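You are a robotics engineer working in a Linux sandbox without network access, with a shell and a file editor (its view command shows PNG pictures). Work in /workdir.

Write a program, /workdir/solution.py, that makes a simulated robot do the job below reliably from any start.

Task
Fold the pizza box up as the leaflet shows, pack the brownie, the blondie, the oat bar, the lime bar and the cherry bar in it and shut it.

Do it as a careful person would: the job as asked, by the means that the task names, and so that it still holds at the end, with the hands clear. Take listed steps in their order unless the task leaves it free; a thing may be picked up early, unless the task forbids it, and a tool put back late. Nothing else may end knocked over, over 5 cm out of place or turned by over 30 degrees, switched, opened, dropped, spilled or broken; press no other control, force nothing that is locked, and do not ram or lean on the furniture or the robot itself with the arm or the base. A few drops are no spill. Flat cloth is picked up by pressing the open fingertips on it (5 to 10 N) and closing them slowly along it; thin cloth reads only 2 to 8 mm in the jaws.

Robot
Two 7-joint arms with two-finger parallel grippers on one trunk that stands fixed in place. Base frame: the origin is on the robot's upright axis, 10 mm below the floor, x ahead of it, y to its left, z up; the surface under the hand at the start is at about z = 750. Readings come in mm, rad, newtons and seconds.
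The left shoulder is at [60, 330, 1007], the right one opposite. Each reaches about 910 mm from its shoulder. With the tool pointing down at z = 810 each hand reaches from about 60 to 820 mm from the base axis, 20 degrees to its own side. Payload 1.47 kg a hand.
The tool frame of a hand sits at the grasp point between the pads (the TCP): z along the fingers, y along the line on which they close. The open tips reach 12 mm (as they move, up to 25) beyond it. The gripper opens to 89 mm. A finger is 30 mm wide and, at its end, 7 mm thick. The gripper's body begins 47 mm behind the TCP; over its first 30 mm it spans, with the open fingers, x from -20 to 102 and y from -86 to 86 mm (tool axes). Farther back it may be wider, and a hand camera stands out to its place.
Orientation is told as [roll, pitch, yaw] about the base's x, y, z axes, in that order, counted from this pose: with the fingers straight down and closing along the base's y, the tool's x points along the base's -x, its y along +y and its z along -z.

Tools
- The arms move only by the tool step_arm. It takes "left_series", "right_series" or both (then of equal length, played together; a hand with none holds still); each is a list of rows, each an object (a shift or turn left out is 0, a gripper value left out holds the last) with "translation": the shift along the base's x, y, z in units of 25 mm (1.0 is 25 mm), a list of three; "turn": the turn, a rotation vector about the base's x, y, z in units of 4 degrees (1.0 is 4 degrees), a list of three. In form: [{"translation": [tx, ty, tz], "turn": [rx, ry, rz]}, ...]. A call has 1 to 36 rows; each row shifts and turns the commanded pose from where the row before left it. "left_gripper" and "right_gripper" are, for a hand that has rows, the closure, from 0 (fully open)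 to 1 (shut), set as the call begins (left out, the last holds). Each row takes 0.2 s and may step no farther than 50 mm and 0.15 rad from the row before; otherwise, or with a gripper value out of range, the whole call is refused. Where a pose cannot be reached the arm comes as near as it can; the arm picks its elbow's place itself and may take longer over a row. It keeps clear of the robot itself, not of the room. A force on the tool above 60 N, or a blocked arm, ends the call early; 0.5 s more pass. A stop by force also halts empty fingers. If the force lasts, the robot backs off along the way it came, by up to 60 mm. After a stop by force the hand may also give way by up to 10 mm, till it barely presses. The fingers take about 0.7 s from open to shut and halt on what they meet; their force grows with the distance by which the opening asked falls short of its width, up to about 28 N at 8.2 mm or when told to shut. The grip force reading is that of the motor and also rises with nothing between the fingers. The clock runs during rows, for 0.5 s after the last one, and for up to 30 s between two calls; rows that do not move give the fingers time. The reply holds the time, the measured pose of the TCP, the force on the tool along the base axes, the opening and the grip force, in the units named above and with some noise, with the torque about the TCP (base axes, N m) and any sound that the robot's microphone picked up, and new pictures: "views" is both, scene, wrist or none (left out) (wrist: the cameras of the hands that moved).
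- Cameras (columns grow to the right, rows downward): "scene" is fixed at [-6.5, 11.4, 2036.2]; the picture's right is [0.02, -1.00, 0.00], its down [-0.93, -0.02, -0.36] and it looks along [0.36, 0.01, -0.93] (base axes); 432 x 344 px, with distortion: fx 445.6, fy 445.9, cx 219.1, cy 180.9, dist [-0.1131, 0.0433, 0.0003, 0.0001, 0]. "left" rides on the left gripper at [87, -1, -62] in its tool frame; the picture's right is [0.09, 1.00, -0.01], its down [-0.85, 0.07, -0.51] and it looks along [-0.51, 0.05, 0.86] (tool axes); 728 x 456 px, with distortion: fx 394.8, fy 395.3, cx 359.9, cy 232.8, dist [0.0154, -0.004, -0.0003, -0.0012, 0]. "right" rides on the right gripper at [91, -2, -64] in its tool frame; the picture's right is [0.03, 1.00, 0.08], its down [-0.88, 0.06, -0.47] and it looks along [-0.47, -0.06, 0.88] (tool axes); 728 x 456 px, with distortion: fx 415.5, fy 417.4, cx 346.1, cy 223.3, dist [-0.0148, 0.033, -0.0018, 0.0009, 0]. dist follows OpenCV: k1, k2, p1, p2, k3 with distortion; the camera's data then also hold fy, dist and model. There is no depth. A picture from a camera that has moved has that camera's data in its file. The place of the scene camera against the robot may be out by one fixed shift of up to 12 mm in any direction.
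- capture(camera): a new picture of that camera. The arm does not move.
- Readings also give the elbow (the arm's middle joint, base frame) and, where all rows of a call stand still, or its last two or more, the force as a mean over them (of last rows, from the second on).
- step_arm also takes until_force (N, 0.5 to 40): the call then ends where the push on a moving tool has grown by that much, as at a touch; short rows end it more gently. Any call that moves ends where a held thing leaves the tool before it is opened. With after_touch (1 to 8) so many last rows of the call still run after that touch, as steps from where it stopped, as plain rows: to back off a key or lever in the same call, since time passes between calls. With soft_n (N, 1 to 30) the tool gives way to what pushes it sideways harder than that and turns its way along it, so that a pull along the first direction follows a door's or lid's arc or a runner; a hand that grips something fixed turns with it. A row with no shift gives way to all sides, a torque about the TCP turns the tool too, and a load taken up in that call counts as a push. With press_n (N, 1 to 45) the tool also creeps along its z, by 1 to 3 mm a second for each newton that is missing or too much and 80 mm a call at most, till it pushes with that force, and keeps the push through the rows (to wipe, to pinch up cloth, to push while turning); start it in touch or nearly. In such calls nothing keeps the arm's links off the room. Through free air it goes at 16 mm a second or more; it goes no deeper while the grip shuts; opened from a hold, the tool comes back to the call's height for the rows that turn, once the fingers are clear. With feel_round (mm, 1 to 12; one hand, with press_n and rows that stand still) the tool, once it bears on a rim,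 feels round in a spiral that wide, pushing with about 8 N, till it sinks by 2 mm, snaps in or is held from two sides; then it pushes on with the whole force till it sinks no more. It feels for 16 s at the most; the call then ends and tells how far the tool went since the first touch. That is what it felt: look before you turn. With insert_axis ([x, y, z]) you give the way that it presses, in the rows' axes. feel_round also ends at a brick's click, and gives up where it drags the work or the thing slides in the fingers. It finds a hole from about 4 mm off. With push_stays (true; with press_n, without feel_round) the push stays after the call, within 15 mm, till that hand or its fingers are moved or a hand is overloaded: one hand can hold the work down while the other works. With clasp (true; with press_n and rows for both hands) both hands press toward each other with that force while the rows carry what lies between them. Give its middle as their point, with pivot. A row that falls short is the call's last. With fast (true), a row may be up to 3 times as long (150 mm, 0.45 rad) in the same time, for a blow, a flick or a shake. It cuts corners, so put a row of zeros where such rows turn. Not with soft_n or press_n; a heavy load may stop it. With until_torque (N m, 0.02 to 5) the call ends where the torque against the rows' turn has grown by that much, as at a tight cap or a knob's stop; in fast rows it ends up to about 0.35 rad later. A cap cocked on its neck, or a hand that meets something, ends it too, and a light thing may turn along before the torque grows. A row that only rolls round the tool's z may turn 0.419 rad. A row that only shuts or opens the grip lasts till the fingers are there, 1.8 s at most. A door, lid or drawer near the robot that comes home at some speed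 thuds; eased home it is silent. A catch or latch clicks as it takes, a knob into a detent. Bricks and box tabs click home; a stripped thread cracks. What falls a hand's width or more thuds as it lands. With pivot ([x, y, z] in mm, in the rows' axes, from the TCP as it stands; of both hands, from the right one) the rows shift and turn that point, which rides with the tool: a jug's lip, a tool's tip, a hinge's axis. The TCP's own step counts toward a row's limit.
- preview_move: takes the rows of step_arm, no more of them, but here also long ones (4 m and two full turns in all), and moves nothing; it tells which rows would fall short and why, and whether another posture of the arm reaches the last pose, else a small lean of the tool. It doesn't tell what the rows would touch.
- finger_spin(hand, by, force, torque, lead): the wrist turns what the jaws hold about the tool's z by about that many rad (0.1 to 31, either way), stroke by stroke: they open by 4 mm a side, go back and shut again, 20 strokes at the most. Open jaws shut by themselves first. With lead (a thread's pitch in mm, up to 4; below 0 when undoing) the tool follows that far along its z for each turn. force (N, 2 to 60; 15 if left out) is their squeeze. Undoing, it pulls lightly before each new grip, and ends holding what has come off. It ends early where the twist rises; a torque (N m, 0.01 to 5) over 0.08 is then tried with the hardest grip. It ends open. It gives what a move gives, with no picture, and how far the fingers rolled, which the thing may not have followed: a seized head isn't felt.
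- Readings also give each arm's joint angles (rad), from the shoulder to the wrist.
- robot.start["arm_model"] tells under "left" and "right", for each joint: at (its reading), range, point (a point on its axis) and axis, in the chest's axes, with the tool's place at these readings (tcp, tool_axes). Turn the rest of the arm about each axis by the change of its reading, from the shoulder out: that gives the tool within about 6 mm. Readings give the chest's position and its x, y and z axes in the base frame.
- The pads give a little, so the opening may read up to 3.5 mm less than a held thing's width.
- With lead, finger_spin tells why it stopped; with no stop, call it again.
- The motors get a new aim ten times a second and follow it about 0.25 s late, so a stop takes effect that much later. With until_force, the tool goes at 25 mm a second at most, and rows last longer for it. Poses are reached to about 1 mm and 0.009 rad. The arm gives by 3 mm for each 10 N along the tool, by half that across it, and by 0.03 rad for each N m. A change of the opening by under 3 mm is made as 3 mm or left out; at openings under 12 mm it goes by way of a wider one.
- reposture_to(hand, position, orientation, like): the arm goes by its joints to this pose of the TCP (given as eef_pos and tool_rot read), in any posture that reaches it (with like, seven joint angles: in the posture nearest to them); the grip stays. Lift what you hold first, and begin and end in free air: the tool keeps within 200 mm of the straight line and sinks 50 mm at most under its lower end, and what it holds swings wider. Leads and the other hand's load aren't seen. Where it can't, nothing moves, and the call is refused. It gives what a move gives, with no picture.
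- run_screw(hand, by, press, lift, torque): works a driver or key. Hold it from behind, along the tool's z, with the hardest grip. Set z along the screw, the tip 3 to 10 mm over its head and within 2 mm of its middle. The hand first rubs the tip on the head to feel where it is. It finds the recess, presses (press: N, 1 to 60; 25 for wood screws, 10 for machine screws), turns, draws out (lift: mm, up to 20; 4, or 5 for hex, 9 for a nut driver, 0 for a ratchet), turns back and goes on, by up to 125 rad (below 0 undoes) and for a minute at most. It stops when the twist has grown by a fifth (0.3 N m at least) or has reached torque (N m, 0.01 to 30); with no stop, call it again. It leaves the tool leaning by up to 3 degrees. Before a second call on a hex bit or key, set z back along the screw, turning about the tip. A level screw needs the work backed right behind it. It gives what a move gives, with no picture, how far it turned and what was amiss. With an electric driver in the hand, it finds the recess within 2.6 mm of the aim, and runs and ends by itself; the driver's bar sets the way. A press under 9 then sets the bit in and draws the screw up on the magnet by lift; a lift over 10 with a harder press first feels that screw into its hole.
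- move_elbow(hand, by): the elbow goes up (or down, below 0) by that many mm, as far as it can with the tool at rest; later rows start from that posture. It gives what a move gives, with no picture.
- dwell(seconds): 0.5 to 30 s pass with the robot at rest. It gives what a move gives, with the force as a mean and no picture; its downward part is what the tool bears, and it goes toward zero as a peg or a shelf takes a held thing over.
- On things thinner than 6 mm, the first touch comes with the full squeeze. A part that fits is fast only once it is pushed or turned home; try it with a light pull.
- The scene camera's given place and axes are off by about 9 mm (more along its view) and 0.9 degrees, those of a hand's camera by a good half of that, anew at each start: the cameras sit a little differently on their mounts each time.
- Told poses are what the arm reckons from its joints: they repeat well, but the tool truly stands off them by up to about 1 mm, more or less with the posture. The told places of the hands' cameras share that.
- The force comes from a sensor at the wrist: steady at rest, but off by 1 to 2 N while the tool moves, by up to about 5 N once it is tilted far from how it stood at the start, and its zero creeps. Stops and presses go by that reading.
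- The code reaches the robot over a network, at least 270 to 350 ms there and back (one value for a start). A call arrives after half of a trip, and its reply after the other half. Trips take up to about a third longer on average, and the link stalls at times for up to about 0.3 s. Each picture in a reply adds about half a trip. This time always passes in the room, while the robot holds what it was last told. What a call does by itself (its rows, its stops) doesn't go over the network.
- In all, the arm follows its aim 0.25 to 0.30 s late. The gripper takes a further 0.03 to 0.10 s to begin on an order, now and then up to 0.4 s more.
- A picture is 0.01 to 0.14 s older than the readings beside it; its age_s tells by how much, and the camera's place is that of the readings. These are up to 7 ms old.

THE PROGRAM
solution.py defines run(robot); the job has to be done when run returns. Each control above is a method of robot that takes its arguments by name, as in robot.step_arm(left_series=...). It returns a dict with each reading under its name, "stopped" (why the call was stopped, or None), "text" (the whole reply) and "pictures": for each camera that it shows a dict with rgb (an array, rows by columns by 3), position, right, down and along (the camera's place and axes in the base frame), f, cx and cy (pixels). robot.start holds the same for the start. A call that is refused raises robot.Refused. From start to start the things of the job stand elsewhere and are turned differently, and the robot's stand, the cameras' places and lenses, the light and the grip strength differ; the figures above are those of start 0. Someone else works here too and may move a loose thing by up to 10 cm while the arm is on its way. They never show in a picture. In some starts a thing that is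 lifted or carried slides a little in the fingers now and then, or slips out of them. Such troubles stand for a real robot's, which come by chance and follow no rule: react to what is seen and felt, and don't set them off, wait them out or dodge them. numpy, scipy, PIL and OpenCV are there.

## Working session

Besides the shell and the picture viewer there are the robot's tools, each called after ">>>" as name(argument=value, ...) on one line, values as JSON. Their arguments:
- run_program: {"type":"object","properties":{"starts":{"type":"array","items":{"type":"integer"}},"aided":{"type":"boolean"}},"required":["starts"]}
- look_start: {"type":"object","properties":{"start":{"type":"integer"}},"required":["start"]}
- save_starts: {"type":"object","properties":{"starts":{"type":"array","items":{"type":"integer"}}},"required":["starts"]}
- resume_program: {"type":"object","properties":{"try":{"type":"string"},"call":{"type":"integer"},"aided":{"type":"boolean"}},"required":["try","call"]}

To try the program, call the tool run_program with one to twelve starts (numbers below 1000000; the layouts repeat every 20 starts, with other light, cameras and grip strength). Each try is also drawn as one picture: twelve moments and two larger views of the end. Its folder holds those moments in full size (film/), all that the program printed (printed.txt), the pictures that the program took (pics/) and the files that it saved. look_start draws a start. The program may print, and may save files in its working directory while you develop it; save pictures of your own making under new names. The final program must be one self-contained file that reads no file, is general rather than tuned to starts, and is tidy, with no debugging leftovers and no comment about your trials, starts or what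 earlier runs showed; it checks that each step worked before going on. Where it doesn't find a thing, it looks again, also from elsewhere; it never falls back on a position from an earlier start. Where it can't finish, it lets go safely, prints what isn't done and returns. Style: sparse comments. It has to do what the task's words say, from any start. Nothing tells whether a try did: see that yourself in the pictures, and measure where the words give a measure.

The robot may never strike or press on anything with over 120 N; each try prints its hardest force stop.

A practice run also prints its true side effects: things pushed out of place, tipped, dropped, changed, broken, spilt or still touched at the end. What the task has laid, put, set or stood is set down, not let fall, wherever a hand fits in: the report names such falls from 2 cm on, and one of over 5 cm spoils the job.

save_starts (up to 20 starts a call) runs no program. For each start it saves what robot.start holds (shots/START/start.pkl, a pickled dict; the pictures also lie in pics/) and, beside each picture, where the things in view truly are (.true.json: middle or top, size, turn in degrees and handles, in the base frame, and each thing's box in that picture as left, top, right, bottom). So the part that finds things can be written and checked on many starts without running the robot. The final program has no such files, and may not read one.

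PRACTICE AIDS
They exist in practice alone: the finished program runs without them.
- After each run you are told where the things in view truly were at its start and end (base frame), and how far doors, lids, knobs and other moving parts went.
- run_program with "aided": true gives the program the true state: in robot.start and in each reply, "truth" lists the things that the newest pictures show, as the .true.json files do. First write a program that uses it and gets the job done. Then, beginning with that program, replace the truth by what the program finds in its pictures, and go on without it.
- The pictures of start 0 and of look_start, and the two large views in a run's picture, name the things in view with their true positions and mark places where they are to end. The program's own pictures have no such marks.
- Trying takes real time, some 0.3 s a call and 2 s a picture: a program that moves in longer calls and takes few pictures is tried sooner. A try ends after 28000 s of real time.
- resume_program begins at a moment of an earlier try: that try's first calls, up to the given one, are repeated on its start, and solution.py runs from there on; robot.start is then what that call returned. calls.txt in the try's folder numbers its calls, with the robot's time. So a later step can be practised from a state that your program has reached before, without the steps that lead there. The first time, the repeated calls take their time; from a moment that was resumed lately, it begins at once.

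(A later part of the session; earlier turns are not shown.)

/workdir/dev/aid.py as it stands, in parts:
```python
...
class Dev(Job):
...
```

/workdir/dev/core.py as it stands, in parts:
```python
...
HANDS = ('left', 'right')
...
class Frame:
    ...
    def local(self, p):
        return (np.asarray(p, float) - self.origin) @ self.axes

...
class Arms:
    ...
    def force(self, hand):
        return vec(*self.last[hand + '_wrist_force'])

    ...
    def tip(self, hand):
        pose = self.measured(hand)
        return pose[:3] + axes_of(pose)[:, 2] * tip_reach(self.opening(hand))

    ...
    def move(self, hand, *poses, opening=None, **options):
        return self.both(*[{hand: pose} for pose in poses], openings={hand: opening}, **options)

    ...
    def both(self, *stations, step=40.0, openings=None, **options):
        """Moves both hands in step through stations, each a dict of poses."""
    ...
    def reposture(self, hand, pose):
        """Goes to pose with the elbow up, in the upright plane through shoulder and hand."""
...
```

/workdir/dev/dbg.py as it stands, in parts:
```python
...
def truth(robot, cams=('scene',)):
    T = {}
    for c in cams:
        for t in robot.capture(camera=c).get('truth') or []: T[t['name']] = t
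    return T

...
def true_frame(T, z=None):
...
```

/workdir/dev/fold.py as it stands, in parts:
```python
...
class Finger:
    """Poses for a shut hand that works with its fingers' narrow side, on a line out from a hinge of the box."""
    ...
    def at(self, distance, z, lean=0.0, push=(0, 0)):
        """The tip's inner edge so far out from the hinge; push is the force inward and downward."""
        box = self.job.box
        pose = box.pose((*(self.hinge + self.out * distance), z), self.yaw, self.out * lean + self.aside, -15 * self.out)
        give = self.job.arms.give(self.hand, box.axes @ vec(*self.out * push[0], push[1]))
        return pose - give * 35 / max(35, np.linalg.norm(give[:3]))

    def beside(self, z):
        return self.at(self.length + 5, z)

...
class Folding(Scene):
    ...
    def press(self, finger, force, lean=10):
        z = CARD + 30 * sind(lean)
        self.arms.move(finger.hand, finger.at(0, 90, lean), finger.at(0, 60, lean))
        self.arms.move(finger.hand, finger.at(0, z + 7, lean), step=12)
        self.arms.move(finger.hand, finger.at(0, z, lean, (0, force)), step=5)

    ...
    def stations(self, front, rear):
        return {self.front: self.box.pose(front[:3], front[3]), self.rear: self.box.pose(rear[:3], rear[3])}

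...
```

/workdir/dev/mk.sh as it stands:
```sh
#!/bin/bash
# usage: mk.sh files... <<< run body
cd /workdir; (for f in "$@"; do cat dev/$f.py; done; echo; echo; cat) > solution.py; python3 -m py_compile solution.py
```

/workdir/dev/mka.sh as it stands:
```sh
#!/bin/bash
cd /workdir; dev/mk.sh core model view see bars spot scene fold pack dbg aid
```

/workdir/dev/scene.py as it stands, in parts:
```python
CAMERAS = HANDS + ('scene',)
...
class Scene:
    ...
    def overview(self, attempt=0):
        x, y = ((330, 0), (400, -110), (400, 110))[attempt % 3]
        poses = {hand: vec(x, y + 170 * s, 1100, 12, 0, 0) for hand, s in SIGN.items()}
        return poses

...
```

```bash
cd /workdir && cut -c1-170 runs/051_start6/printed.txt | tail -12; echo; cut -c1-170 runs/049_start6/printed.txt | tail -5; echo; cut -c1-200 runs/073_start21/printed.txt | tail -32
```

```text
low [  0.1 -43.8   3.1] [-1.   1.3  3.6] o0.0 B [-2.6 -0.3 42.5] fw 88.2 wt 91.6 iw 56.0 S 91.6 91.6 ears nan nan (array([-0.1, -0.2]), -0.1) 
y-66 [  0.9 -52.9   3.2] [-0.5  5.8  2. ] o0.0 B [-2.2 -0.6 41.8] fw 88.7 wt 93.2 iw 67.1 S 91.6 91.6 ears nan nan (array([-0.1, -0.2]), -0.1) 
y-69 [  0.9 -53.2   3.3] [ 1.4 15.6 -0.5] o0.0 B [-2.3 -0.9 42.1] fw 88.7 wt 93.0 iw 67.4 S 91.6 91.6 ears nan nan (array([-0. , -0.3]), -0.0) 
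y-73 [  0.9 -55.8   3.4] [ 1.3 21.1 -2. ] o0.0 B [-2.1 -1.3 41.9] fw 88.6 wt 87.5 iw 75.5 S 91.6 91.5 ears nan nan (array([ 0. , -0.7]), 0.0) 
y-77 [  0.6 -58.7   3.5] [ 0.5 24.5 -1.1] o0.0 B [-1.6 -2.4 41.4] fw 88.6 wt 82.2 iw 83.7 S 91.6 91.5 ears nan nan (array([-0.1, -1.2]), -0.1) 
y-80 [  0.4 -62.5   3.8] [ 0.3 24.4 -0.3] o0.0 B [-1.8 -2.9 41.5] fw 88.9 wt 75.7 iw 94.1 S 91.5 91.5 ears nan nan (array([ 0.1, -1.9]), -0.1) 
y-83 [  0.4 -65.    3.7] [ 0.1 26.1 -1.2] o0.0 B [-1.5 -3.7 40.9] fw 89.1 wt 72.6 iw 99.7 S 91.5 91.5 ears nan nan (array([-0. , -2.5]), -0.2) 
y-83 [  0.6 -71.8   3.2] [-0.2 22.2  1.2] o0.0 B [-0.6 -4.8 39.8] fw 90.0 wt 70.0 iw 110.1 S 91.5 91.5 ears nan nan (array([ 0.1, -3.2]), -0.2) 
off [ -0.  -50.5   7.7] [-0.4 -0.   0. ] o0.0 B [-0.8 -4.2 40.4] fw 89.7 wt 73.4 iw 105.4 S 91.5 91.5 ears nan nan (array([ 0.1, -3.5]), -0.2) 
up [ -0.4 -15.2  78.9] [-0.4 -0.1 -0.2] o0.0 B [-0.7  4.6 42.9] fw 89.7 wt 74.0 iw 104.8 S 91.5 91.5 ears nan nan (array([ 0.1, -3.5]), -0.3) 

y-81 [ -1.3 -58.1  11.9] [-1.1 27.   2.4] o0.0 B [-1.6 -2.5 41.2] fw 88.6 wt 87.8 iw 75.1 S 91.5 nan ears 90 90 (array([ 0.2, -0.5]), -0.1) 
y-83 [ -1.2 -59.6  12. ] [-1.  31.8  0.4] o0.0 B [-1.5 -3.1 40.7] fw 88.6 wt 84.5 iw 80.2 S 91.5 nan ears 90 90 (array([ 0.2, -1. ]), 0.0) 
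y-83 [ -1.  -61.4  12.1] [-3.3 32.4  8.3] o0.0 B [-0.9 -4.  40.3] fw 88.6 wt 81.6 iw 84.6 S 91.5 nan ears 90 90 (array([ 0.5, -1.6]), -0.3) 
off [ -1.6 -49.7  11.1] [ 0.6  1.9 -0.2] o0.0 B [-1.  -3.7 40.8] fw 87.6 wt 79.9 iw 73.0 S 91.5 91.5 ears 90 90 (array([ 0.4, -2. ]), -0.2) 
up [ -2.1 -15.3  79.5] [-0.1 -0.   0. ] o0.0 B [-0.3  3.8 42.4] fw 51.5 wt nan iw 48.1 S 91.5 91.5 ears 89 89 (array([ 0.4, -2. ]), -0.2) 

  L4 t=54 ok 0.85 moved 2.2 err [0.6 1.9] -0.0 
  L5 t=72 ok 0.85 moved 1.8 err [0.6 1.5] -0.3 
fold_sides
  L6 t=80 ok 0.97 moved 3.6 err [ 0.6 -0.3] -0.1 
  sides flat [-57.3 -45.4   4.2] F[0 0 1] [48.4 44.7  3.8] F[1 0 9] Ls=16 Rs=11 
  L7 t=107 ok 0.55 moved 10.0 err [ 0.2 -0.2] -0.1 
fold_ears
  L8 t=114 ok 0.64 moved 2.1 err [-0.9  0.4] -0.3 
  ear flat [-64.1 -52.7   8.8] F[-1  0  0] [  1.1 214.9   5.2] F[-1  1 28]  
  ear flat [ 63.3 -53.2   8.2] F[-1  0  0] [  1.2 214.9   5.2] F[-1  0 28]  
  ear flat [   2.5 -185.1    3.7] F[-3  0 27] [-64.2  53.4   8.3] F[0 0 0]  
  ear flat [   2.6 -185.1    3.7] F[-3  0 26] [63.5 53.5  8.5] F[0 0 0]  
  L9 t=188 ok 0.39 moved 4.3 err [-0.1  0.6] -0.2 
raise_front
  L10 t=196 ok 0.39 moved 0.4 err [0.1 0.6] -0.1 
  L11 t=210 ok 0.58 moved 1.5 err [0.4 0.1] -0.1 
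  pried [  -0.  -213.5    2.8] F[0 0 0] [ 1.1 84.6  4.7] F[ 0  6 56] wt=8 iw=5 
  raised [  -0.2 -107.2   75.6] F[ 0 -3  0] [ 1.1 84.6  4.7] F[ 0  5 56] Lbe=8 Rbe=9 fw=73 bw=10 
roll_inner_wall
  over [ -0.1 -61.5  58.6] F[ 0 -1  1] [ 1.1 84.3  4.7] F[ 0  5 56] Lbe=0 Rbe=0 fw=122 bw=0 
       ^^^^^^^^^^^^^^^^^^^^^^^^^^^^^^^^^^^^^^
  File "solution.py", line 133, in move
    return self.both(*[{hand: pose} for pose in poses], openings={hand: opening}, **options)
           ~~~~~~~~~^^^^^^^^^^^^^^^^^^^^^^^^^^^^^^^^^^^^^^^^^^^^^^^^^^^^^^^^^^^^^^^^^^^^^^^^
  File "solution.py", line 152, in both
    return self.play(paths, openings, **options)
           ~~~~~~~~~^^^^^^^^^^^^^^^^^^^^^^^^^^^^
  File "solution.py", line 129, in play
    raise Failure(self.last['stopped'] or 'a pose is out of reach')
<run_path>.Failure: stopped in row 22 (right hand): the force on the tool passed its limit at 73 N (the readings are from after the stop); the commanded pose is now the measured one
 ['time_s: 236.6', "right joints allow a turn about the tool's z of: [1.92, -4.887]", 'stops so far: 1, the hardest at 73 N', 'stopped in row 22 (right hand): the force on the tool passed its limit at
  failed [  8.2 -49.1  33.1] F[0 0 8] [ 3.2 84.6  5.5] F[1 0 4] Ls=1 Rs=1 fw=142 wt=32 iw=6 
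```

```bash
cd /workdir
dev/mka.sh <<'EOF'
def run(robot):
    j = Dev(robot); a = j.arms
    j.box = F = true_frame(truth(robot, CAMERAS)); j.front, j.rear = HANDS[::-F.mirror]
    for hand, pose in j.overview().items(): a.reposture(hand, pose)
    a.both(j.stations((0, -200, 170, -90), (0, 100, 170, 90)), openings=dict.fromkeys(HANDS, 0))
    j.box = F = true_frame(truth(robot, CAMERAS))
    f = lambda h: a.force(h) @ F.axes
    hold = Finger(j, j.rear, (0, 10), (0, 1), 90); end = Finger(j, j.front, (0, -192), (0, -1), -90)
    j.press(hold, 15)
    a.move(end.hand, end.beside(60)); a.move(end.hand, end.beside(10), step=10); a.move(end.hand, end.at(4, 0.2, -2), step=3)
    for d in (-6, -12):
        a.move(end.hand, end.at(d, 0.2, -2), step=2); print('push', f(j.front), f(j.rear), F.local(a.tip(j.front))[1].round(1), 'mu_t %.2f' % (-(f(j.front)[1] + f(j.rear)[1]) / f(j.rear)[2]))
    a.move(j.rear, a.aim[j.rear] + np.r_[F.axes @ (0, -16, 0), 0, 0, 0], step=3); print('mu_f %.2f' % (f(j.rear)[1] / f(j.rear)[2]))
EOF
```

```text
(no output)
```

>>> run_program(starts=[1,21,6,0,2,3,4,5], aided=true)

```text
start 1: the program ran to its end; ended at 28 s after 18 calls; force stops 0; side effects: bake box is still touched; bake box inner is still touched; picture: runs/079_start1/film.png
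truly, at the start (base frame, mm): pizza box middle [460.0, -171.0, 744.0], turned 29.0 degrees; brownie middle [628.0, -67.0, 766.0], turned 58.0 degrees; pizza box inside top [459.0, -169.0, 745.0], turned 29.0 degrees; blondie middle [602.0, 72.0, 765.0], turned 26.0 degrees; oat bar middle [655.0, -141.0, 765.0], turned 152.0 degrees; lime bar middle [612.0, 2.0, 766.0], turned 169.0 degrees; cherry bar middle [575.0, 146.0, 766.0], turned 109.0 degrees; pizza box right lid wing middle [438.0, 79.0, 744.0], turned to 0.0 degrees (shut 90.0, open 0.0); pizza box lid flap middle [300.0, 121.0, 744.0], turned to 0.0 degrees (shut 90.0, open 0.0); pizza box lid middle [351.0, 28.0, 744.0], turned to 0.0 degrees (shut 90.0, open 0.0); pizza box left side middle [362.0, -224.0, 744.0], turned to 0.0 degrees (shut 90.0, open 0.0); pizza box front wall middle [515.0, -272.0, 744.0], turned to -0.0 degrees (shut 90.0, open 0.0); pizza box left front ear middle [419.0, -327.0, 744.0], turned to -0.0 degrees (shut 90.0, open 0.0); pizza box wall top middle [528.0, -296.0, 744.0], turned to -0.0 degrees (shut 90.0, open 0.0); pizza box right back ear middle [501.0, -17.0, 744.0], turned to 0.0 degrees (shut 90.0, open 0.0); pizza box inner wall middle [541.0, -320.0, 744.0], turned to 0.0 degrees (shut 90.0, open 0.0)
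truly, at the end (base frame, mm): pizza box middle [455.0, -164.0, 744.0], turned 28.0 degrees; brownie middle [628.0, -67.0, 766.0], turned 58.0 degrees; blondie middle [602.0, 72.0, 765.0], turned 26.0 degrees; oat bar middle [655.0, -141.0, 765.0], turned 152.0 degrees; lime bar middle [612.0, 2.0, 766.0], turned 169.0 degrees; cherry bar middle [575.0, 146.0, 766.0], turned 109.0 degrees; pizza box inner wall middle [536.0, -313.0, 744.0], turned to 0.5 degrees (shut 90.0, open 0.0); pizza box wall top middle [523.0, -290.0, 744.0], turned to 0.2 degrees (shut 90.0, open 0.0); pizza box front wall middle [510.0, -265.0, 744.0], turned to 0.0 degrees (shut 90.0, open 0.0); pizza box back wall middle [400.0, -62.0, 744.0], turned to 0.0 degrees (shut 90.0, open 0.0); pizza box right side middle [553.0, -111.0, 744.0], turned to 0.0 degrees (shut 90.0, open 0.0); pizza box left side middle [358.0, -216.0, 744.0], turned to 0.1 degrees (shut 90.0, open 0.0); pizza box right front ear middle [608.0, -214.0, 744.0], turned to 0.0 degrees (shut 90.0, open 0.0); pizza box left front ear middle [414.0, -320.0, 744.0], turned to 0.1 degrees (shut 90.0, open 0.0); pizza box right back ear middle [497.0, -10.0, 744.0], turned to 0.2 degrees (shut 90.0, open 0.0); pizza box left back ear middle [303.0, -115.0, 744.0], turned to 0.1 degrees (shut 90.0, open 0.0)
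truly, parts that move: pizza box right lid wing turns from 90 (shut) to 0 (open) degrees: 0 at the start, 0 to 0 on the way, 0 at the end; pizza box lid flap turns from 90 (shut) to 0 (open) degrees: 0 at the start, 0 to 0 on the way, 0 at the end; pizza box lid turns from 90 (shut) to 0 (open) degrees: 0 at the start, 0 to 0 on the way, 0 at the end; pizza box left side turns from 90 (shut) to 0 (open) degrees: 0 at the start, 0 to 0.1 on the way, 0.1 at the end; pizza box front wall turns from 90 (shut) to 0 (open) degrees: -0 at the start, -0 to 0.8 on the way, 0 at the end; pizza box left front ear turns from 90 (shut) to 0 (open) degrees: -0 at the start, -0 to 0.1 on the way, 0.1 at the end; pizza box wall top turns from 90 (shut) to 0 (open) degrees: -0 at the start, -0 to 1 on the way, 0.2 at the end; pizza box right back ear turns from 90 (shut) to 0 (open) degrees: 0 at the start, 0 to 0.2 on the way, 0.2 at the end
push [  1.4 -10.2   0.2] [-0.2  1.8 15.1] -207.3 mu_t 0.56
push [  0.5 -13.6   0.1] [-0.9  4.7 17.5] -203.7 mu_t 0.51
mu_f 0.63

start 21: the program ran to its end; ended at 26 s after 18 calls; force stops 0; side effects: bake box is still touched; bake box inner is still touched; picture: runs/079_start21/film.png
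truly, at the start (base frame, mm): pizza box middle [460.0, -171.0, 744.0], turned 29.0 degrees; brownie middle [628.0, -67.0, 766.0], turned 58.0 degrees; pizza box inside top [459.0, -169.0, 745.0], turned 29.0 degrees; blondie middle [602.0, 72.0, 765.0], turned 26.0 degrees; oat bar middle [655.0, -141.0, 765.0], turned 152.0 degrees; lime bar middle [612.0, 2.0, 766.0], turned 169.0 degrees; cherry bar middle [575.0, 146.0, 766.0], turned 109.0 degrees; pizza box right lid wing middle [438.0, 79.0, 744.0], turned to 0.0 degrees (shut 90.0, open 0.0); pizza box lid flap middle [300.0, 121.0, 744.0], turned to 0.0 degrees (shut 90.0, open 0.0); pizza box lid middle [351.0, 28.0, 744.0], turned to 0.0 degrees (shut 90.0, open 0.0); pizza box left side middle [362.0, -224.0, 744.0], turned to 0.0 degrees (shut 90.0, open 0.0); pizza box back wall middle [404.0, -69.0, 744.0], turned to -0.0 degrees (shut 90.0, open 0.0); pizza box right back ear middle [501.0, -17.0, 744.0], turned to 0.0 degrees (shut 90.0, open 0.0); pizza box front wall middle [515.0, -272.0, 744.0], turned to -0.0 degrees (shut 90.0, open 0.0); pizza box left back ear middle [307.0, -123.0, 744.0], turned to 0.0 degrees (shut 90.0, open 0.0); pizza box left front ear middle [419.0, -327.0, 744.0], turned to -0.0 degrees (shut 90.0, open 0.0)
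truly, at the end (base frame, mm): pizza box middle [456.0, -163.0, 744.0], turned 28.0 degrees; brownie middle [628.0, -67.0, 766.0], turned 58.0 degrees; pizza box inside top [455.0, -162.0, 745.0], turned 28.0 degrees; blondie middle [602.0, 72.0, 765.0], turned 26.0 degrees; oat bar middle [655.0, -141.0, 765.0], turned 152.0 degrees; lime bar middle [612.0, 2.0, 766.0], turned 169.0 degrees; cherry bar middle [575.0, 146.0, 766.0], turned 109.0 degrees; pizza box inner wall middle [537.0, -313.0, 744.0], turned to 0.2 degrees (shut 90.0, open 0.0); pizza box wall top middle [524.0, -289.0, 744.0], turned to 0.3 degrees (shut 90.0, open 0.0); pizza box front wall middle [511.0, -265.0, 744.0], turned to 0.1 degrees (shut 90.0, open 0.0); pizza box back wall middle [401.0, -62.0, 744.0], turned to 0.0 degrees (shut 90.0, open 0.0); pizza box right side middle [553.0, -111.0, 744.0], turned to 0.0 degrees (shut 90.0, open 0.0); pizza box left side middle [359.0, -216.0, 744.0], turned to 0.0 degrees (shut 90.0, open 0.0); pizza box right front ear middle [609.0, -214.0, 744.0], turned to 0.0 degrees (shut 90.0, open 0.0); pizza box left front ear middle [415.0, -319.0, 744.0], turned to 0.0 degrees (shut 90.0, open 0.0); pizza box right back ear middle [498.0, -9.0, 744.0], turned to 0.0 degrees (shut 90.0, open 0.0)
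truly, parts that move: pizza box right lid wing turns from 90 (shut) to 0 (open) degrees: 0 at the start, 0 to 0 on the way, 0 at the end; pizza box lid flap turns from 90 (shut) to 0 (open) degrees: 0 at the start, 0 to 0 on the way, 0 at the end; pizza box lid turns from 90 (shut) to 0 (open) degrees: 0 at the start, 0 to 0 on the way, 0 at the end; pizza box left side turns from 90 (shut) to 0 (open) degrees: 0 at the start, 0 to 0 on the way, 0 at the end; pizza box back wall turns from 90 (shut) to 0 (open) degrees: -0 at the start, -0 to -0 on the way, 0 at the end; pizza box right back ear turns from 90 (shut) to 0 (open) degrees: 0 at the start, 0 to 0 on the way, 0 at the end; pizza box front wall turns from 90 (shut) to 0 (open) degrees: -0 at the start, -0 to 0.7 on the way, 0.1 at the end; pizza box left back ear turns from 90 (shut) to 0 (open) degrees: 0 at the start, 0 to 0 on the way, 0 at the end
push [ 0.1 -7.   0. ] [-0.1  4.7 17.6] -205.3 mu_t 0.13
push [-0.1 -7.6  0.1] [ 0.3  5.1 17.9] -200.0 mu_t 0.14
mu_f 0.28

start 6: the program ran to its end; ended at 26 s after 18 calls; force stops 0; side effects: bake box is still touched; bake box inner is still touched; picture: runs/079_start6/film.png
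truly, at the start (base frame, mm): pizza box middle [460.0, -27.0, 734.0], turned 0.0 degrees; brownie middle [668.0, -16.0, 755.0], turned -3.0 degrees; pizza box inside top [460.0, -25.0, 736.0], turned 0.0 degrees; blondie middle [692.0, -168.0, 755.0], turned 16.0 degrees; oat bar middle [666.0, 146.0, 755.0], turned 142.0 degrees; lime bar middle [681.0, 62.0, 756.0], turned 172.0 degrees; cherry bar middle [694.0, -77.0, 756.0], turned 20.0 degrees; pizza box right lid wing middle [563.0, 202.0, 734.0], turned to 0.0 degrees (shut 90.0, open 0.0); pizza box lid middle [462.0, 199.0, 734.0], turned to 0.0 degrees (shut 90.0, open 0.0); pizza box right back ear middle [572.0, 87.0, 734.0], turned to 0.0 degrees (shut 90.0, open 0.0); pizza box back wall middle [461.0, 89.0, 734.0], turned to -0.0 degrees (shut 90.0, open 0.0); pizza box lid flap middle [463.0, 305.0, 734.0], turned to 0.0 degrees (shut 90.0, open 0.0); pizza box left lid wing middle [362.0, 203.0, 734.0], turned to 0.0 degrees (shut 90.0, open 0.0); pizza box inner wall middle [459.0, -197.0, 734.0], turned to 0.0 degrees (shut 90.0, open 0.0); pizza box left back ear middle [351.0, 89.0, 734.0], turned to 0.0 degrees (shut 90.0, open 0.0); pizza box wall top middle [459.0, -170.0, 734.0], turned to -0.0 degrees (shut 90.0, open 0.0)
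truly, at the end (base frame, mm): pizza box middle [461.0, -23.0, 734.0], turned 0.0 degrees; brownie middle [668.0, -16.0, 755.0], turned -3.0 degrees; blondie middle [692.0, -168.0, 755.0], turned 16.0 degrees; oat bar middle [666.0, 146.0, 755.0], turned 142.0 degrees; lime bar middle [681.0, 62.0, 756.0], turned 172.0 degrees; cherry bar middle [694.0, -77.0, 756.0], turned 20.0 degrees; pizza box inner wall middle [460.0, -193.0, 734.0], turned to 0.0 degrees (shut 90.0, open 0.0); pizza box wall top middle [460.0, -166.0, 734.0], turned to -0.0 degrees (shut 90.0, open 0.0); pizza box front wall middle [460.0, -139.0, 734.0], turned to -0.0 degrees (shut 90.0, open 0.0); pizza box back wall middle [461.0, 92.0, 734.0], turned to 0.0 degrees (shut 90.0, open 0.0); pizza box right side middle [571.0, -24.0, 734.0], turned to 0.0 degrees (shut 90.0, open 0.0); pizza box left side middle [350.0, -23.0, 734.0], turned to 0.0 degrees (shut 90.0, open 0.0); pizza box left front ear middle [349.0, -140.0, 734.0], turned to 0.0 degrees (shut 90.0, open 0.0); pizza box right front ear middle [570.0, -141.0, 734.0], turned to 0.0 degrees (shut 90.0, open 0.0); pizza box right back ear middle [572.0, 91.0, 734.0], turned to 0.0 degrees (shut 90.0, open 0.0); pizza box left back ear middle [351.0, 93.0, 734.0], turned to 0.0 degrees (shut 90.0, open 0.0)
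truly, parts that move: pizza box right lid wing turns from 90 (shut) to 0 (open) degrees: 0 at the start, 0 to 0 on the way, 0 at the end; pizza box lid turns from 90 (shut) to 0 (open) degrees: 0 at the start, 0 to 0 on the way, 0 at the end; pizza box right back ear turns from 90 (shut) to 0 (open) degrees: 0 at the start, 0 to 0 on the way, 0 at the end; pizza box back wall turns from 90 (shut) to 0 (open) degrees: -0 at the start, -0 to -0 on the way, 0 at the end; pizza box lid flap turns from 90 (shut) to 0 (open) degrees: 0 at the start, 0 to 0 on the way, 0 at the end; pizza box left lid wing turns from 90 (shut) to 0 (open) degrees: 0 at the start, 0 to 0 on the way, 0 at the end; pizza box inner wall turns from 90 (shut) to 0 (open) degrees: 0 at the start, 0 to 0 on the way, 0 at the end; pizza box left back ear turns from 90 (shut) to 0 (open) degrees: 0 at the start, 0 to 0 on the way, 0 at the end
push [ -1.8 -10.1   3.1] [-2.4  1.2 16.2] -207.2 mu_t 0.55
push [  0.4 -14.6   2.6] [-1.9  1.5 16.1] -203.7 mu_t 0.81
mu_f 0.30

start 0: the program ran to its end; ended at 25 s after 18 calls; force stops 0; side effects: bake box is still touched; bake box inner is still touched; picture: runs/079_start0/film.png
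truly, at the start (base frame, mm): pizza box middle [399.0, 26.0, 751.0], turned 6.0 degrees; brownie middle [606.0, -131.0, 773.0], turned 163.0 degrees; pizza box inside top [399.0, 28.0, 753.0], turned 6.0 degrees; blondie middle [589.0, -47.0, 774.0], turned 0.0 degrees; oat bar middle [603.0, 47.0, 773.0], turned 12.0 degrees; lime bar middle [606.0, -191.0, 773.0], turned 77.0 degrees; cherry bar middle [594.0, -268.0, 773.0], turned -38.0 degrees; pizza box inner wall middle [417.0, -143.0, 751.0], turned to 0.0 degrees (shut 90.0, open 0.0); pizza box wall top middle [415.0, -116.0, 751.0], turned to -0.0 degrees (shut 90.0, open 0.0); pizza box back wall middle [387.0, 141.0, 751.0], turned to -0.0 degrees (shut 90.0, open 0.0); marble slab middle [603.0, -119.0, 756.0], turned -91.0 degrees; pizza box right back ear middle [497.0, 153.0, 751.0], turned to 0.0 degrees (shut 90.0, open 0.0); pizza box right front ear middle [522.0, -79.0, 751.0], turned to -0.0 degrees (shut 90.0, open 0.0); pizza box front wall middle [412.0, -89.0, 751.0], turned to -0.0 degrees (shut 90.0, open 0.0); pizza box lid middle [375.0, 251.0, 751.0], turned to 0.0 degrees (shut 90.0, open 0.0); pizza box right lid wing middle [475.0, 265.0, 751.0], turned to 0.0 degrees (shut 90.0, open 0.0)
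truly, at the end (base frame, mm): pizza box middle [399.0, 30.0, 751.0], turned 6.0 degrees; brownie middle [606.0, -131.0, 773.0], turned 163.0 degrees; blondie middle [589.0, -47.0, 774.0], turned 0.0 degrees; oat bar middle [603.0, 47.0, 773.0], turned 12.0 degrees; lime bar middle [606.0, -191.0, 773.0], turned 77.0 degrees; cherry bar middle [594.0, -268.0, 773.0], turned -38.0 degrees; pizza box inner wall middle [417.0, -139.0, 751.0], turned to 0.0 degrees (shut 90.0, open 0.0); pizza box wall top middle [415.0, -113.0, 751.0], turned to -0.0 degrees (shut 90.0, open 0.0); pizza box front wall middle [412.0, -85.0, 751.0], turned to -0.0 degrees (shut 90.0, open 0.0); pizza box back wall middle [386.0, 145.0, 751.0], turned to 0.0 degrees (shut 90.0, open 0.0); pizza box right side middle [509.0, 42.0, 751.0], turned to 0.0 degrees (shut 90.0, open 0.0); pizza box left side middle [289.0, 18.0, 751.0], turned to 0.0 degrees (shut 90.0, open 0.0); pizza box left front ear middle [302.0, -99.0, 751.0], turned to 0.0 degrees (shut 90.0, open 0.0); pizza box right front ear middle [522.0, -75.0, 751.0], turned to 0.0 degrees (shut 90.0, open 0.0); pizza box right back ear middle [496.0, 156.0, 751.0], turned to 0.0 degrees (shut 90.0, open 0.0); pizza box left back ear middle [277.0, 132.0, 751.0], turned to 0.0 degrees (shut 90.0, open 0.0)
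truly, parts that move: pizza box inner wall turns from 90 (shut) to 0 (open) degrees: 0 at the start, 0 to 0 on the way, 0 at the end; pizza box wall top turns from 90 (shut) to 0 (open) degrees: -0 at the start, -0 to -0 on the way, -0 at the end; pizza box back wall turns from 90 (shut) to 0 (open) degrees: -0 at the start, -0 to -0 on the way, 0 at the end; pizza box right back ear turns from 90 (shut) to 0 (open) degrees: 0 at the start, 0 to 0 on the way, 0 at the end; pizza box right front ear turns from 90 (shut) to 0 (open) degrees: -0 at the start, -0 to -0 on the way, 0 at the end; pizza box front wall turns from 90 (shut) to 0 (open) degrees: -0 at the start, -0 to -0 on the way, -0 at the end; pizza box lid turns from 90 (shut) to 0 (open) degrees: 0 at the start, 0 to 0 on the way, 0 at the end; pizza box right lid wing turns from 90 (shut) to 0 (open) degrees: 0 at the start, 0 to 0 on the way, 0 at the end
push [ -1.6 -12.2   5. ] [-2.   0.8 15.4] -207.0 mu_t 0.74
push [ -0.1 -17.    5.8] [-2.3  4.  16.5] -203.9 mu_t 0.79
mu_f 0.46

start 2: the program ran to its end; ended at 26 s after 18 calls; force stops 0; side effects: bake box is still touched; bake box inner is still touched; picture: runs/079_start2/film.png
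truly, at the start (base frame, mm): pizza box middle [469.0, -78.0, 736.0], turned 33.0 degrees; brownie middle [740.0, -176.0, 758.0], turned -33.0 degrees; pizza box inside top [468.0, -76.0, 738.0], turned 33.0 degrees; blondie middle [679.0, 179.0, 758.0], turned 122.0 degrees; oat bar middle [708.0, 3.0, 758.0], turned 78.0 degrees; lime bar middle [697.0, 80.0, 757.0], turned -48.0 degrees; cherry bar middle [718.0, -89.0, 757.0], turned 27.0 degrees; pizza box right lid wing middle [426.0, 169.0, 736.0], turned to 0.0 degrees (shut 90.0, open 0.0); pizza box right back ear middle [497.0, 79.0, 736.0], turned to 0.0 degrees (shut 90.0, open 0.0); pizza box left front ear middle [441.0, -237.0, 736.0], turned to -0.0 degrees (shut 90.0, open 0.0); pizza box left side middle [376.0, -139.0, 736.0], turned to 0.0 degrees (shut 90.0, open 0.0); pizza box front wall middle [532.0, -174.0, 736.0], turned to -0.0 degrees (shut 90.0, open 0.0); pizza box lid middle [344.0, 111.0, 736.0], turned to 0.0 degrees (shut 90.0, open 0.0); pizza box wall top middle [548.0, -197.0, 736.0], turned to -0.0 degrees (shut 90.0, open 0.0); pizza box inner wall middle [562.0, -220.0, 736.0], turned to -0.0 degrees (shut 90.0, open 0.0); pizza box lid flap middle [285.0, 199.0, 736.0], turned to 0.0 degrees (shut 90.0, open 0.0)
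truly, at the end (base frame, mm): pizza box middle [467.0, -75.0, 736.0], turned 33.0 degrees; brownie middle [740.0, -176.0, 758.0], turned -33.0 degrees; pizza box inside top [466.0, -74.0, 738.0], turned 33.0 degrees; blondie middle [679.0, 179.0, 758.0], turned 122.0 degrees; oat bar middle [708.0, 3.0, 758.0], turned 78.0 degrees; lime bar middle [697.0, 80.0, 757.0], turned -48.0 degrees; cherry bar middle [718.0, -89.0, 757.0], turned 27.0 degrees; pizza box inner wall middle [560.0, -217.0, 737.0], turned to 0.3 degrees (shut 90.0, open 0.0); pizza box wall top middle [545.0, -195.0, 737.0], turned to 0.3 degrees (shut 90.0, open 0.0); pizza box front wall middle [530.0, -172.0, 737.0], turned to 0.1 degrees (shut 90.0, open 0.0); pizza box back wall middle [403.0, 21.0, 737.0], turned to 0.0 degrees (shut 90.0, open 0.0); pizza box right side middle [559.0, -15.0, 737.0], turned to 0.0 degrees (shut 90.0, open 0.0); pizza box left side middle [374.0, -136.0, 737.0], turned to 0.0 degrees (shut 90.0, open 0.0); pizza box right front ear middle [624.0, -113.0, 737.0], turned to 0.0 degrees (shut 90.0, open 0.0); pizza box left front ear middle [439.0, -234.0, 737.0], turned to 0.0 degrees (shut 90.0, open 0.0); pizza box right back ear middle [496.0, 82.0, 737.0], turned to 0.0 degrees (shut 90.0, open 0.0)
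truly, parts that move: pizza box right lid wing turns from 90 (shut) to 0 (open) degrees: 0 at the start, 0 to 0 on the way, 0 at the end; pizza box right back ear turns from 90 (shut) to 0 (open) degrees: 0 at the start, 0 to 0 on the way, 0 at the end; pizza box left front ear turns from 90 (shut) to 0 (open) degrees: -0 at the start, -0 to -0 on the way, 0 at the end; pizza box left side turns from 90 (shut) to 0 (open) degrees: 0 at the start, 0 to 0 on the way, 0 at the end; pizza box front wall turns from 90 (shut) to 0 (open) degrees: -0 at the start, -0 to 0.6 on the way, 0.1 at the end; pizza box lid turns from 90 (shut) to 0 (open) degrees: 0 at the start, 0 to 0 on the way, 0 at the end; pizza box wall top turns from 90 (shut) to 0 (open) degrees: -0 at the start, -0 to 0.3 on the way, 0.3 at the end; pizza box inner wall turns from 90 (shut) to 0 (open) degrees: -0 at the start, -0 to 0.3 on the way, 0.3 at the end
push [ 0.2 -8.  -0.1] [ 0.1  2.  14.7] -207.8 mu_t 0.41
push [ -0.3 -12.6   0.1] [-0.3  4.5 16.4] -205.2 mu_t 0.49
mu_f 0.61

start 3: the program ran to its end; ended at 27 s after 18 calls; force stops 0; side effects: bake box is still touched; bake box inner is still touched; picture: runs/079_start3/film.png
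truly, at the start (base frame, mm): pizza box middle [453.0, 86.0, 738.0], turned -15.0 degrees; brownie middle [616.0, -50.0, 759.0], turned -84.0 degrees; pizza box inside top [454.0, 88.0, 740.0], turned -15.0 degrees; blondie middle [644.0, 83.0, 760.0], turned -101.0 degrees; oat bar middle [624.0, 21.0, 761.0], turned -117.0 degrees; lime bar middle [598.0, -127.0, 760.0], turned 127.0 degrees; cherry bar middle [664.0, 147.0, 760.0], turned 91.0 degrees; pizza box inner wall middle [409.0, -78.0, 738.0], turned to 0.0 degrees (shut 90.0, open 0.0); pizza box left back ear middle [376.0, 226.0, 738.0], turned to 0.0 degrees (shut 90.0, open 0.0); pizza box wall top middle [416.0, -52.0, 738.0], turned to -0.0 degrees (shut 90.0, open 0.0); pizza box back wall middle [483.0, 198.0, 738.0], turned to -0.0 degrees (shut 90.0, open 0.0); pizza box front wall middle [423.0, -26.0, 738.0], turned to -0.0 degrees (shut 90.0, open 0.0); pizza box right front ear middle [530.0, -56.0, 738.0], turned to -0.0 degrees (shut 90.0, open 0.0); pizza box left side middle [346.0, 115.0, 738.0], turned to 0.0 degrees (shut 90.0, open 0.0); pizza box left lid wing middle [415.0, 334.0, 738.0], turned to 0.0 degrees (shut 90.0, open 0.0); pizza box lid middle [511.0, 305.0, 738.0], turned to 0.0 degrees (shut 90.0, open 0.0)
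truly, at the end (base frame, mm): pizza box middle [455.0, 90.0, 738.0], turned -15.0 degrees; brownie middle [616.0, -50.0, 759.0], turned -84.0 degrees; pizza box inside top [456.0, 92.0, 740.0], turned -15.0 degrees; blondie middle [644.0, 83.0, 760.0], turned -101.0 degrees; oat bar middle [624.0, 21.0, 761.0], turned -117.0 degrees; lime bar middle [598.0, -127.0, 760.0], turned 127.0 degrees; cherry bar middle [664.0, 147.0, 760.0], turned 91.0 degrees; pizza box inner wall middle [411.0, -74.0, 738.0], turned to 0.0 degrees (shut 90.0, open 0.0); pizza box wall top middle [418.0, -48.0, 738.0], turned to -0.0 degrees (shut 90.0, open 0.0); pizza box front wall middle [425.0, -21.0, 738.0], turned to -0.0 degrees (shut 90.0, open 0.0); pizza box back wall middle [485.0, 202.0, 738.0], turned to 0.0 degrees (shut 90.0, open 0.0); pizza box left side middle [348.0, 119.0, 738.0], turned to 0.0 degrees (shut 90.0, open 0.0); pizza box right side middle [562.0, 62.0, 738.0], turned to 0.0 degrees (shut 90.0, open 0.0); pizza box left front ear middle [318.0, 5.0, 738.0], turned to 0.0 degrees (shut 90.0, open 0.0); pizza box right front ear middle [532.0, -51.0, 738.0], turned to 0.0 degrees (shut 90.0, open 0.0); pizza box left back ear middle [378.0, 230.0, 738.0], turned to 0.0 degrees (shut 90.0, open 0.0)
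truly, parts that move: pizza box inner wall turns from 90 (shut) to 0 (open) degrees: 0 at the start, 0 to 0 on the way, 0 at the end; pizza box left back ear turns from 90 (shut) to 0 (open) degrees: 0 at the start, 0 to 0 on the way, 0 at the end; pizza box wall top turns from 90 (shut) to 0 (open) degrees: -0 at the start, -0 to -0 on the way, -0 at the end; pizza box back wall turns from 90 (shut) to 0 (open) degrees: -0 at the start, -0 to -0 on the way, 0 at the end; pizza box front wall turns from 90 (shut) to 0 (open) degrees: -0 at the start, -0 to -0 on the way, -0 at the end; pizza box right front ear turns from 90 (shut) to 0 (open) degrees: -0 at the start, -0 to -0 on the way, 0 at the end; pizza box left side turns from 90 (shut) to 0 (open) degrees: 0 at the start, 0 to 0 on the way, 0 at the end; pizza box left lid wing turns from 90 (shut) to 0 (open) degrees: 0 at the start, 0 to 0 on the way, 0 at the end
push [ 0.2 -9.4  4. ] [-2.7  1.5 16.9] -206.2 mu_t 0.47
push [ -0.1 -13.8   6.3] [-2.2  4.6 16.8] -203.2 mu_t 0.55
mu_f 0.54

start 4: the program ran to its end; ended at 28 s after 18 calls; force stops 0; side effects: bake box is still touched; bake box inner is still touched; picture: runs/079_start4/film.png
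truly, at the start (base frame, mm): pizza box middle [467.0, -139.0, 741.0], turned 6.0 degrees; brownie middle [702.0, 136.0, 762.0], turned -11.0 degrees; pizza box inside top [467.0, -137.0, 742.0], turned 6.0 degrees; blondie middle [706.0, -161.0, 762.0], turned -38.0 degrees; oat bar middle [693.0, -96.0, 762.0], turned 16.0 degrees; lime bar middle [695.0, -16.0, 762.0], turned 156.0 degrees; cherry bar middle [703.0, 58.0, 762.0], turned 120.0 degrees; pizza box lid flap middle [432.0, 192.0, 741.0], turned to 0.0 degrees (shut 90.0, open 0.0); pizza box lid middle [443.0, 86.0, 741.0], turned to 0.0 degrees (shut 90.0, open 0.0); pizza box left front ear middle [370.0, -267.0, 741.0], turned to -0.0 degrees (shut 90.0, open 0.0); pizza box right lid wing middle [543.0, 100.0, 741.0], turned to 0.0 degrees (shut 90.0, open 0.0); pizza box left lid wing middle [343.0, 79.0, 741.0], turned to 0.0 degrees (shut 90.0, open 0.0); pizza box front wall middle [480.0, -254.0, 741.0], turned to -0.0 degrees (shut 90.0, open 0.0); pizza box left side middle [357.0, -150.0, 741.0], turned to 0.0 degrees (shut 90.0, open 0.0); pizza box wall top middle [482.0, -281.0, 741.0], turned to -0.0 degrees (shut 90.0, open 0.0); pizza box inner wall middle [485.0, -308.0, 741.0], turned to 0.0 degrees (shut 90.0, open 0.0)
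truly, at the end (base frame, mm): pizza box middle [467.0, -131.0, 741.0], turned 6.0 degrees; brownie middle [702.0, 136.0, 762.0], turned -11.0 degrees; blondie middle [706.0, -161.0, 762.0], turned -38.0 degrees; oat bar middle [693.0, -96.0, 762.0], turned 16.0 degrees; lime bar middle [695.0, -16.0, 762.0], turned 156.0 degrees; cherry bar middle [703.0, 58.0, 762.0], turned 120.0 degrees; pizza box inner wall middle [484.0, -301.0, 741.0], turned to 0.1 degrees (shut 90.0, open 0.0); pizza box wall top middle [482.0, -274.0, 741.0], turned to 0.0 degrees (shut 90.0, open 0.0); pizza box front wall middle [479.0, -246.0, 741.0], turned to 0.0 degrees (shut 90.0, open 0.0); pizza box back wall middle [456.0, -16.0, 741.0], turned to 0.0 degrees (shut 90.0, open 0.0); pizza box right side middle [578.0, -120.0, 741.0], turned to 0.0 degrees (shut 90.0, open 0.0); pizza box left side middle [357.0, -142.0, 741.0], turned to 0.0 degrees (shut 90.0, open 0.0); pizza box right front ear middle [589.0, -237.0, 741.0], turned to 0.0 degrees (shut 90.0, open 0.0); pizza box left front ear middle [369.0, -259.0, 741.0], turned to 0.0 degrees (shut 90.0, open 0.0); pizza box right back ear middle [566.0, -6.0, 741.0], turned to 0.0 degrees (shut 90.0, open 0.0); pizza box left back ear middle [346.0, -28.0, 741.0], turned to 0.0 degrees (shut 90.0, open 0.0)
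truly, parts that move: pizza box lid flap turns from 90 (shut) to 0 (open) degrees: 0 at the start, 0 to 0 on the way, 0 at the end; pizza box lid turns from 90 (shut) to 0 (open) degrees: 0 at the start, 0 to 0 on the way, 0 at the end; pizza box left front ear turns from 90 (shut) to 0 (open) degrees: -0 at the start, -0 to -0 on the way, 0 at the end; pizza box right lid wing turns from 90 (shut) to 0 (open) degrees: 0 at the start, 0 to 0 on the way, 0 at the end; pizza box left lid wing turns from 90 (shut) to 0 (open) degrees: 0 at the start, 0 to 0 on the way, 0 at the end; pizza box front wall turns from 90 (shut) to 0 (open) degrees: -0 at the start, -0 to 0.1 on the way, 0 at the end; pizza box left side turns from 90 (shut) to 0 (open) degrees: 0 at the start, 0 to 0 on the way, 0 at the end; pizza box wall top turns from 90 (shut) to 0 (open) degrees: -0 at the start, -0 to 0.2 on the way, 0 at the end
push [ 0.6 -7.2  0. ] [-1.4  4.9 17. ] -205.5 mu_t 0.14
push [ 0.2 -9.5 -0.1] [-0.9  6.  17.2] -200.4 mu_t 0.20
mu_f 0.44

start 5: the program ran to its end; ended at 27 s after 18 calls; force stops 0; side effects: bake box is still touched; bake box inner is still touched; picture: runs/079_start5/film.png
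truly, at the start (base frame, mm): pizza box middle [408.0, -58.0, 739.0], turned 2.0 degrees; brownie middle [610.0, 66.0, 762.0], turned 61.0 degrees; pizza box inside top [408.0, -56.0, 741.0], turned 2.0 degrees; blondie middle [625.0, 136.0, 761.0], turned -109.0 degrees; oat bar middle [617.0, -12.0, 762.0], turned 44.0 degrees; lime bar middle [610.0, -92.0, 761.0], turned -44.0 degrees; cherry bar middle [609.0, -167.0, 761.0], turned 113.0 degrees; pizza box right front ear middle [522.0, -172.0, 739.0], turned to -0.0 degrees (shut 90.0, open 0.0); pizza box inner wall middle [413.0, -228.0, 739.0], turned to 0.0 degrees (shut 90.0, open 0.0); pizza box lid middle [402.0, 169.0, 739.0], turned to 0.0 degrees (shut 90.0, open 0.0); pizza box wall top middle [412.0, -201.0, 739.0], turned to -0.0 degrees (shut 90.0, open 0.0); pizza box right lid wing middle [503.0, 174.0, 739.0], turned to 0.0 degrees (shut 90.0, open 0.0); pizza box front wall middle [411.0, -173.0, 739.0], turned to -0.0 degrees (shut 90.0, open 0.0); pizza box back wall middle [405.0, 58.0, 739.0], turned to -0.0 degrees (shut 90.0, open 0.0); pizza box lid flap middle [399.0, 274.0, 739.0], turned to 0.0 degrees (shut 90.0, open 0.0); pizza box right back ear middle [515.0, 61.0, 739.0], turned to 0.0 degrees (shut 90.0, open 0.0)
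truly, at the end (base frame, mm): pizza box middle [411.0, -50.0, 739.0], turned 1.0 degrees; brownie middle [610.0, 66.0, 762.0], turned 61.0 degrees; pizza box inside top [411.0, -48.0, 741.0], turned 1.0 degrees; blondie middle [625.0, 136.0, 761.0], turned -109.0 degrees; oat bar middle [617.0, -12.0, 762.0], turned 44.0 degrees; lime bar middle [610.0, -92.0, 761.0], turned -44.0 degrees; cherry bar middle [609.0, -167.0, 761.0], turned 113.0 degrees; pizza box inner wall middle [414.0, -220.0, 739.0], turned to 0.0 degrees (shut 90.0, open 0.0); pizza box wall top middle [414.0, -193.0, 739.0], turned to -0.0 degrees (shut 90.0, open 0.0); pizza box front wall middle [413.0, -166.0, 739.0], turned to -0.0 degrees (shut 90.0, open 0.0); pizza box back wall middle [409.0, 66.0, 739.0], turned to 0.0 degrees (shut 90.0, open 0.0); pizza box left side middle [301.0, -52.0, 739.0], turned to 0.0 degrees (shut 90.0, open 0.0); pizza box right side middle [522.0, -48.0, 739.0], turned to 0.0 degrees (shut 90.0, open 0.0); pizza box left front ear middle [303.0, -169.0, 739.0], turned to 0.0 degrees (shut 90.0, open 0.0); pizza box right front ear middle [524.0, -166.0, 739.0], turned to 0.0 degrees (shut 90.0, open 0.0); pizza box left back ear middle [299.0, 63.0, 739.0], turned to 0.0 degrees (shut 90.0, open 0.0)
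truly, parts that move: pizza box right front ear turns from 90 (shut) to 0 (open) degrees: -0 at the start, -0 to -0 on the way, 0 at the end; pizza box inner wall turns from 90 (shut) to 0 (open) degrees: 0 at the start, 0 to 0 on the way, 0 at the end; pizza box lid turns from 90 (shut) to 0 (open) degrees: 0 at the start, 0 to 0 on the way, 0 at the end; pizza box wall top turns from 90 (shut) to 0 (open) degrees: -0 at the start, -0 to -0 on the way, -0 at the end; pizza box right lid wing turns from 90 (shut) to 0 (open) degrees: 0 at the start, 0 to 0 on the way, 0 at the end; pizza box front wall turns from 90 (shut) to 0 (open) degrees: -0 at the start, -0 to -0 on the way, -0 at the end; pizza box back wall turns from 90 (shut) to 0 (open) degrees: -0 at the start, -0 to -0 on the way, 0 at the end; pizza box lid flap turns from 90 (shut) to 0 (open) degrees: 0 at the start, 0 to 0 on the way, 0 at the end
push [ 0.5 -7.8  1. ] [-1.1  6.1 17. ] -204.2 mu_t 0.10
push [ -0.3 -13.1   2.4] [-0.8 10.6 18.1] -200.7 mu_t 0.14
mu_f 0.76
```

```bash
cd /workdir
cut -c1-190 runs/074_start21/printed.txt | tail -22; echo; cut -c1-190 runs/075_start21/printed.txt | tail -12; tail -22 runs/074_start21/solution.py | cut -c1-220 | grep -v STATE
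```

```text
  L0 t=80 ok 0.97 moved 3.5 err [ 0.6 -0.1] -0.1 
  low [-155.3    0.     6.5] F[0 0 0] [154.6   0.7   6.1] F[0 0 0]  
left [0.7, 0.78, 0.0, 1.48, -0.01, 0.88, 0.81] [21.   6.6  8.7 -2.6  0.3  1. ]
right [0.75, -0.19, 0.17, 2.93, 0.08, 0.4, -2.4] [13.1  5.6  5.5 -1.9 -1.1 -0.6]
  p0 [-151.9    0.7    0.2] F[0 0 2] [153.   -0.1   0.2] F[0 1 2]  
  p1 [-150.1   -0.7    0.2] F[-1  1  4] [149.3  -0.3   0.3] F[2 0 3]  
  p2 [-150.1   -0.7    0.2] F[-9  0  4] [149.    0.1   0.3] F[9 0 3]  
  p3 [-150.    -0.8    0.2] F[-20  -1   5] [148.9   0.1   0.3] F[20  0  3]  
  p4 [-150.    -0.6    0.2] F[-29  -1   5] [148.9  -0.2   0.4] F[28  0  3]  
  p5 [-150.1   -0.3    0.3] F[-28   0   2] [148.6  -1.    0.4] F[28  0  1]  
  p6 [-150.1   -0.9    3.9] F[-28   0   0] [148.   -0.5   4.6] F[28  0  0] Ls=5 Rs=6 
  p7 [-149.3   -0.8    8.4] F[-28   0   0] [147.5  -0.3   8.8] F[28  0  1] Ls=10 Rs=10 
  p8 [-149.5   -2.2   11.8] F[-29   0   1] [146.1   1.2  11.9] F[29  0  2] Ls=14 Rs=14 
  p9 [-148.5   -2.1   16.9] F[-29   0   4] [144.7   2.2  15.4] F[29  0  3] Ls=21 Rs=18 
  p10 [-146.6   -1.9   21.2] F[-29  -1   7] [143.3   2.2  19.7] F[28  1  6] Ls=27 Rs=24 
  p11 [-143.9   -1.6   25.7] F[-29   0  11] [140.6   2.2  25.1] F[27  1 10] Ls=32 Rs=31 

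  L0 t=82 ok 0.97 moved 3.5 err [ 0.5 -0. ] -0.1 
  N18 rate 3 [-149.    -2.1   17.6] F[-23   0   0] [148.5   3.5  18.3] F[23  1  0] Ls=9 Rs=10 
  dwelt [-149.    -2.1   17.6] F[-23   0   0] [148.5   3.5  18.3] F[23  1  0] Ls=12 Rs=13 
  free [-154.3   -0.8   19.4] F[0 0 0] [154.4   0.6  19.7] F[0 0 0] Ls=1 Rs=1 
  L1 t=107 ok 0.93 moved 1.1 err [0.6 0.5] -0.0 
  N18 rate 3 [-138.1  239.    14.1] F[-23   0  -1] [134.7 240.   16.5] F[23  0  0] Lw=2 Rw=3 
  dwelt [-138.1  239.    14.1] F[-23   0  -1] [134.7 240.   16.5] F[23  0  0]  
  free [-142.   239.8   16.1] F[0 0 0] [141.6 240.1  16.9] F[0 0 0]  
    pickle.dump(REC, open('rec.pkl', 'wb'))
ALL = 'survey slide_blank fold_sides fold_ears raise_front roll_inner_wall crease_wings raise_back fold_lid_parts pack shut_lid'


def restore(robot, r):
    j = Dev(robot); a = j.arms; s = r['state']
    a.aim = {h: a.aim[h] - a.give(h, a.force(h)) for h in HANDS}
    j.mounts = {c: vec(*m) for c, m in r['mounts'].items()}; j.folds = dict(r['folds']); j.box = Frame(*r['box'])
    j.front, j.rear = HANDS[::-j.box.mirror]
    j.edge, j.leaflet, j.slab, j.cameras = Frame(*s['edge']), Frame(*s['leaflet']), Block(*s['slab']), s['cameras']
    j.packed = [Block(*b) for b in s['packed']]; j.busy = np.float32(4 * (j.slab.distance(TABLE) < 2))
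    return j


def run(robot):
    sides = j.creases(SIDE_X, WALL); j.lower(*sides); j.note('low')
    for h in HANDS: print(h, np.round(a.last[h + '_joint angles'], 2).tolist(), a.give(h, vec(28, 0, 0)))
    P = [s.pry(28, 42) for s in sides]
    for k in range(len(P[0]) - 3):
        a.both({s.hand: p[k] for s, p in zip(sides, P)}, step=10); j.note('p%d' % k)
```

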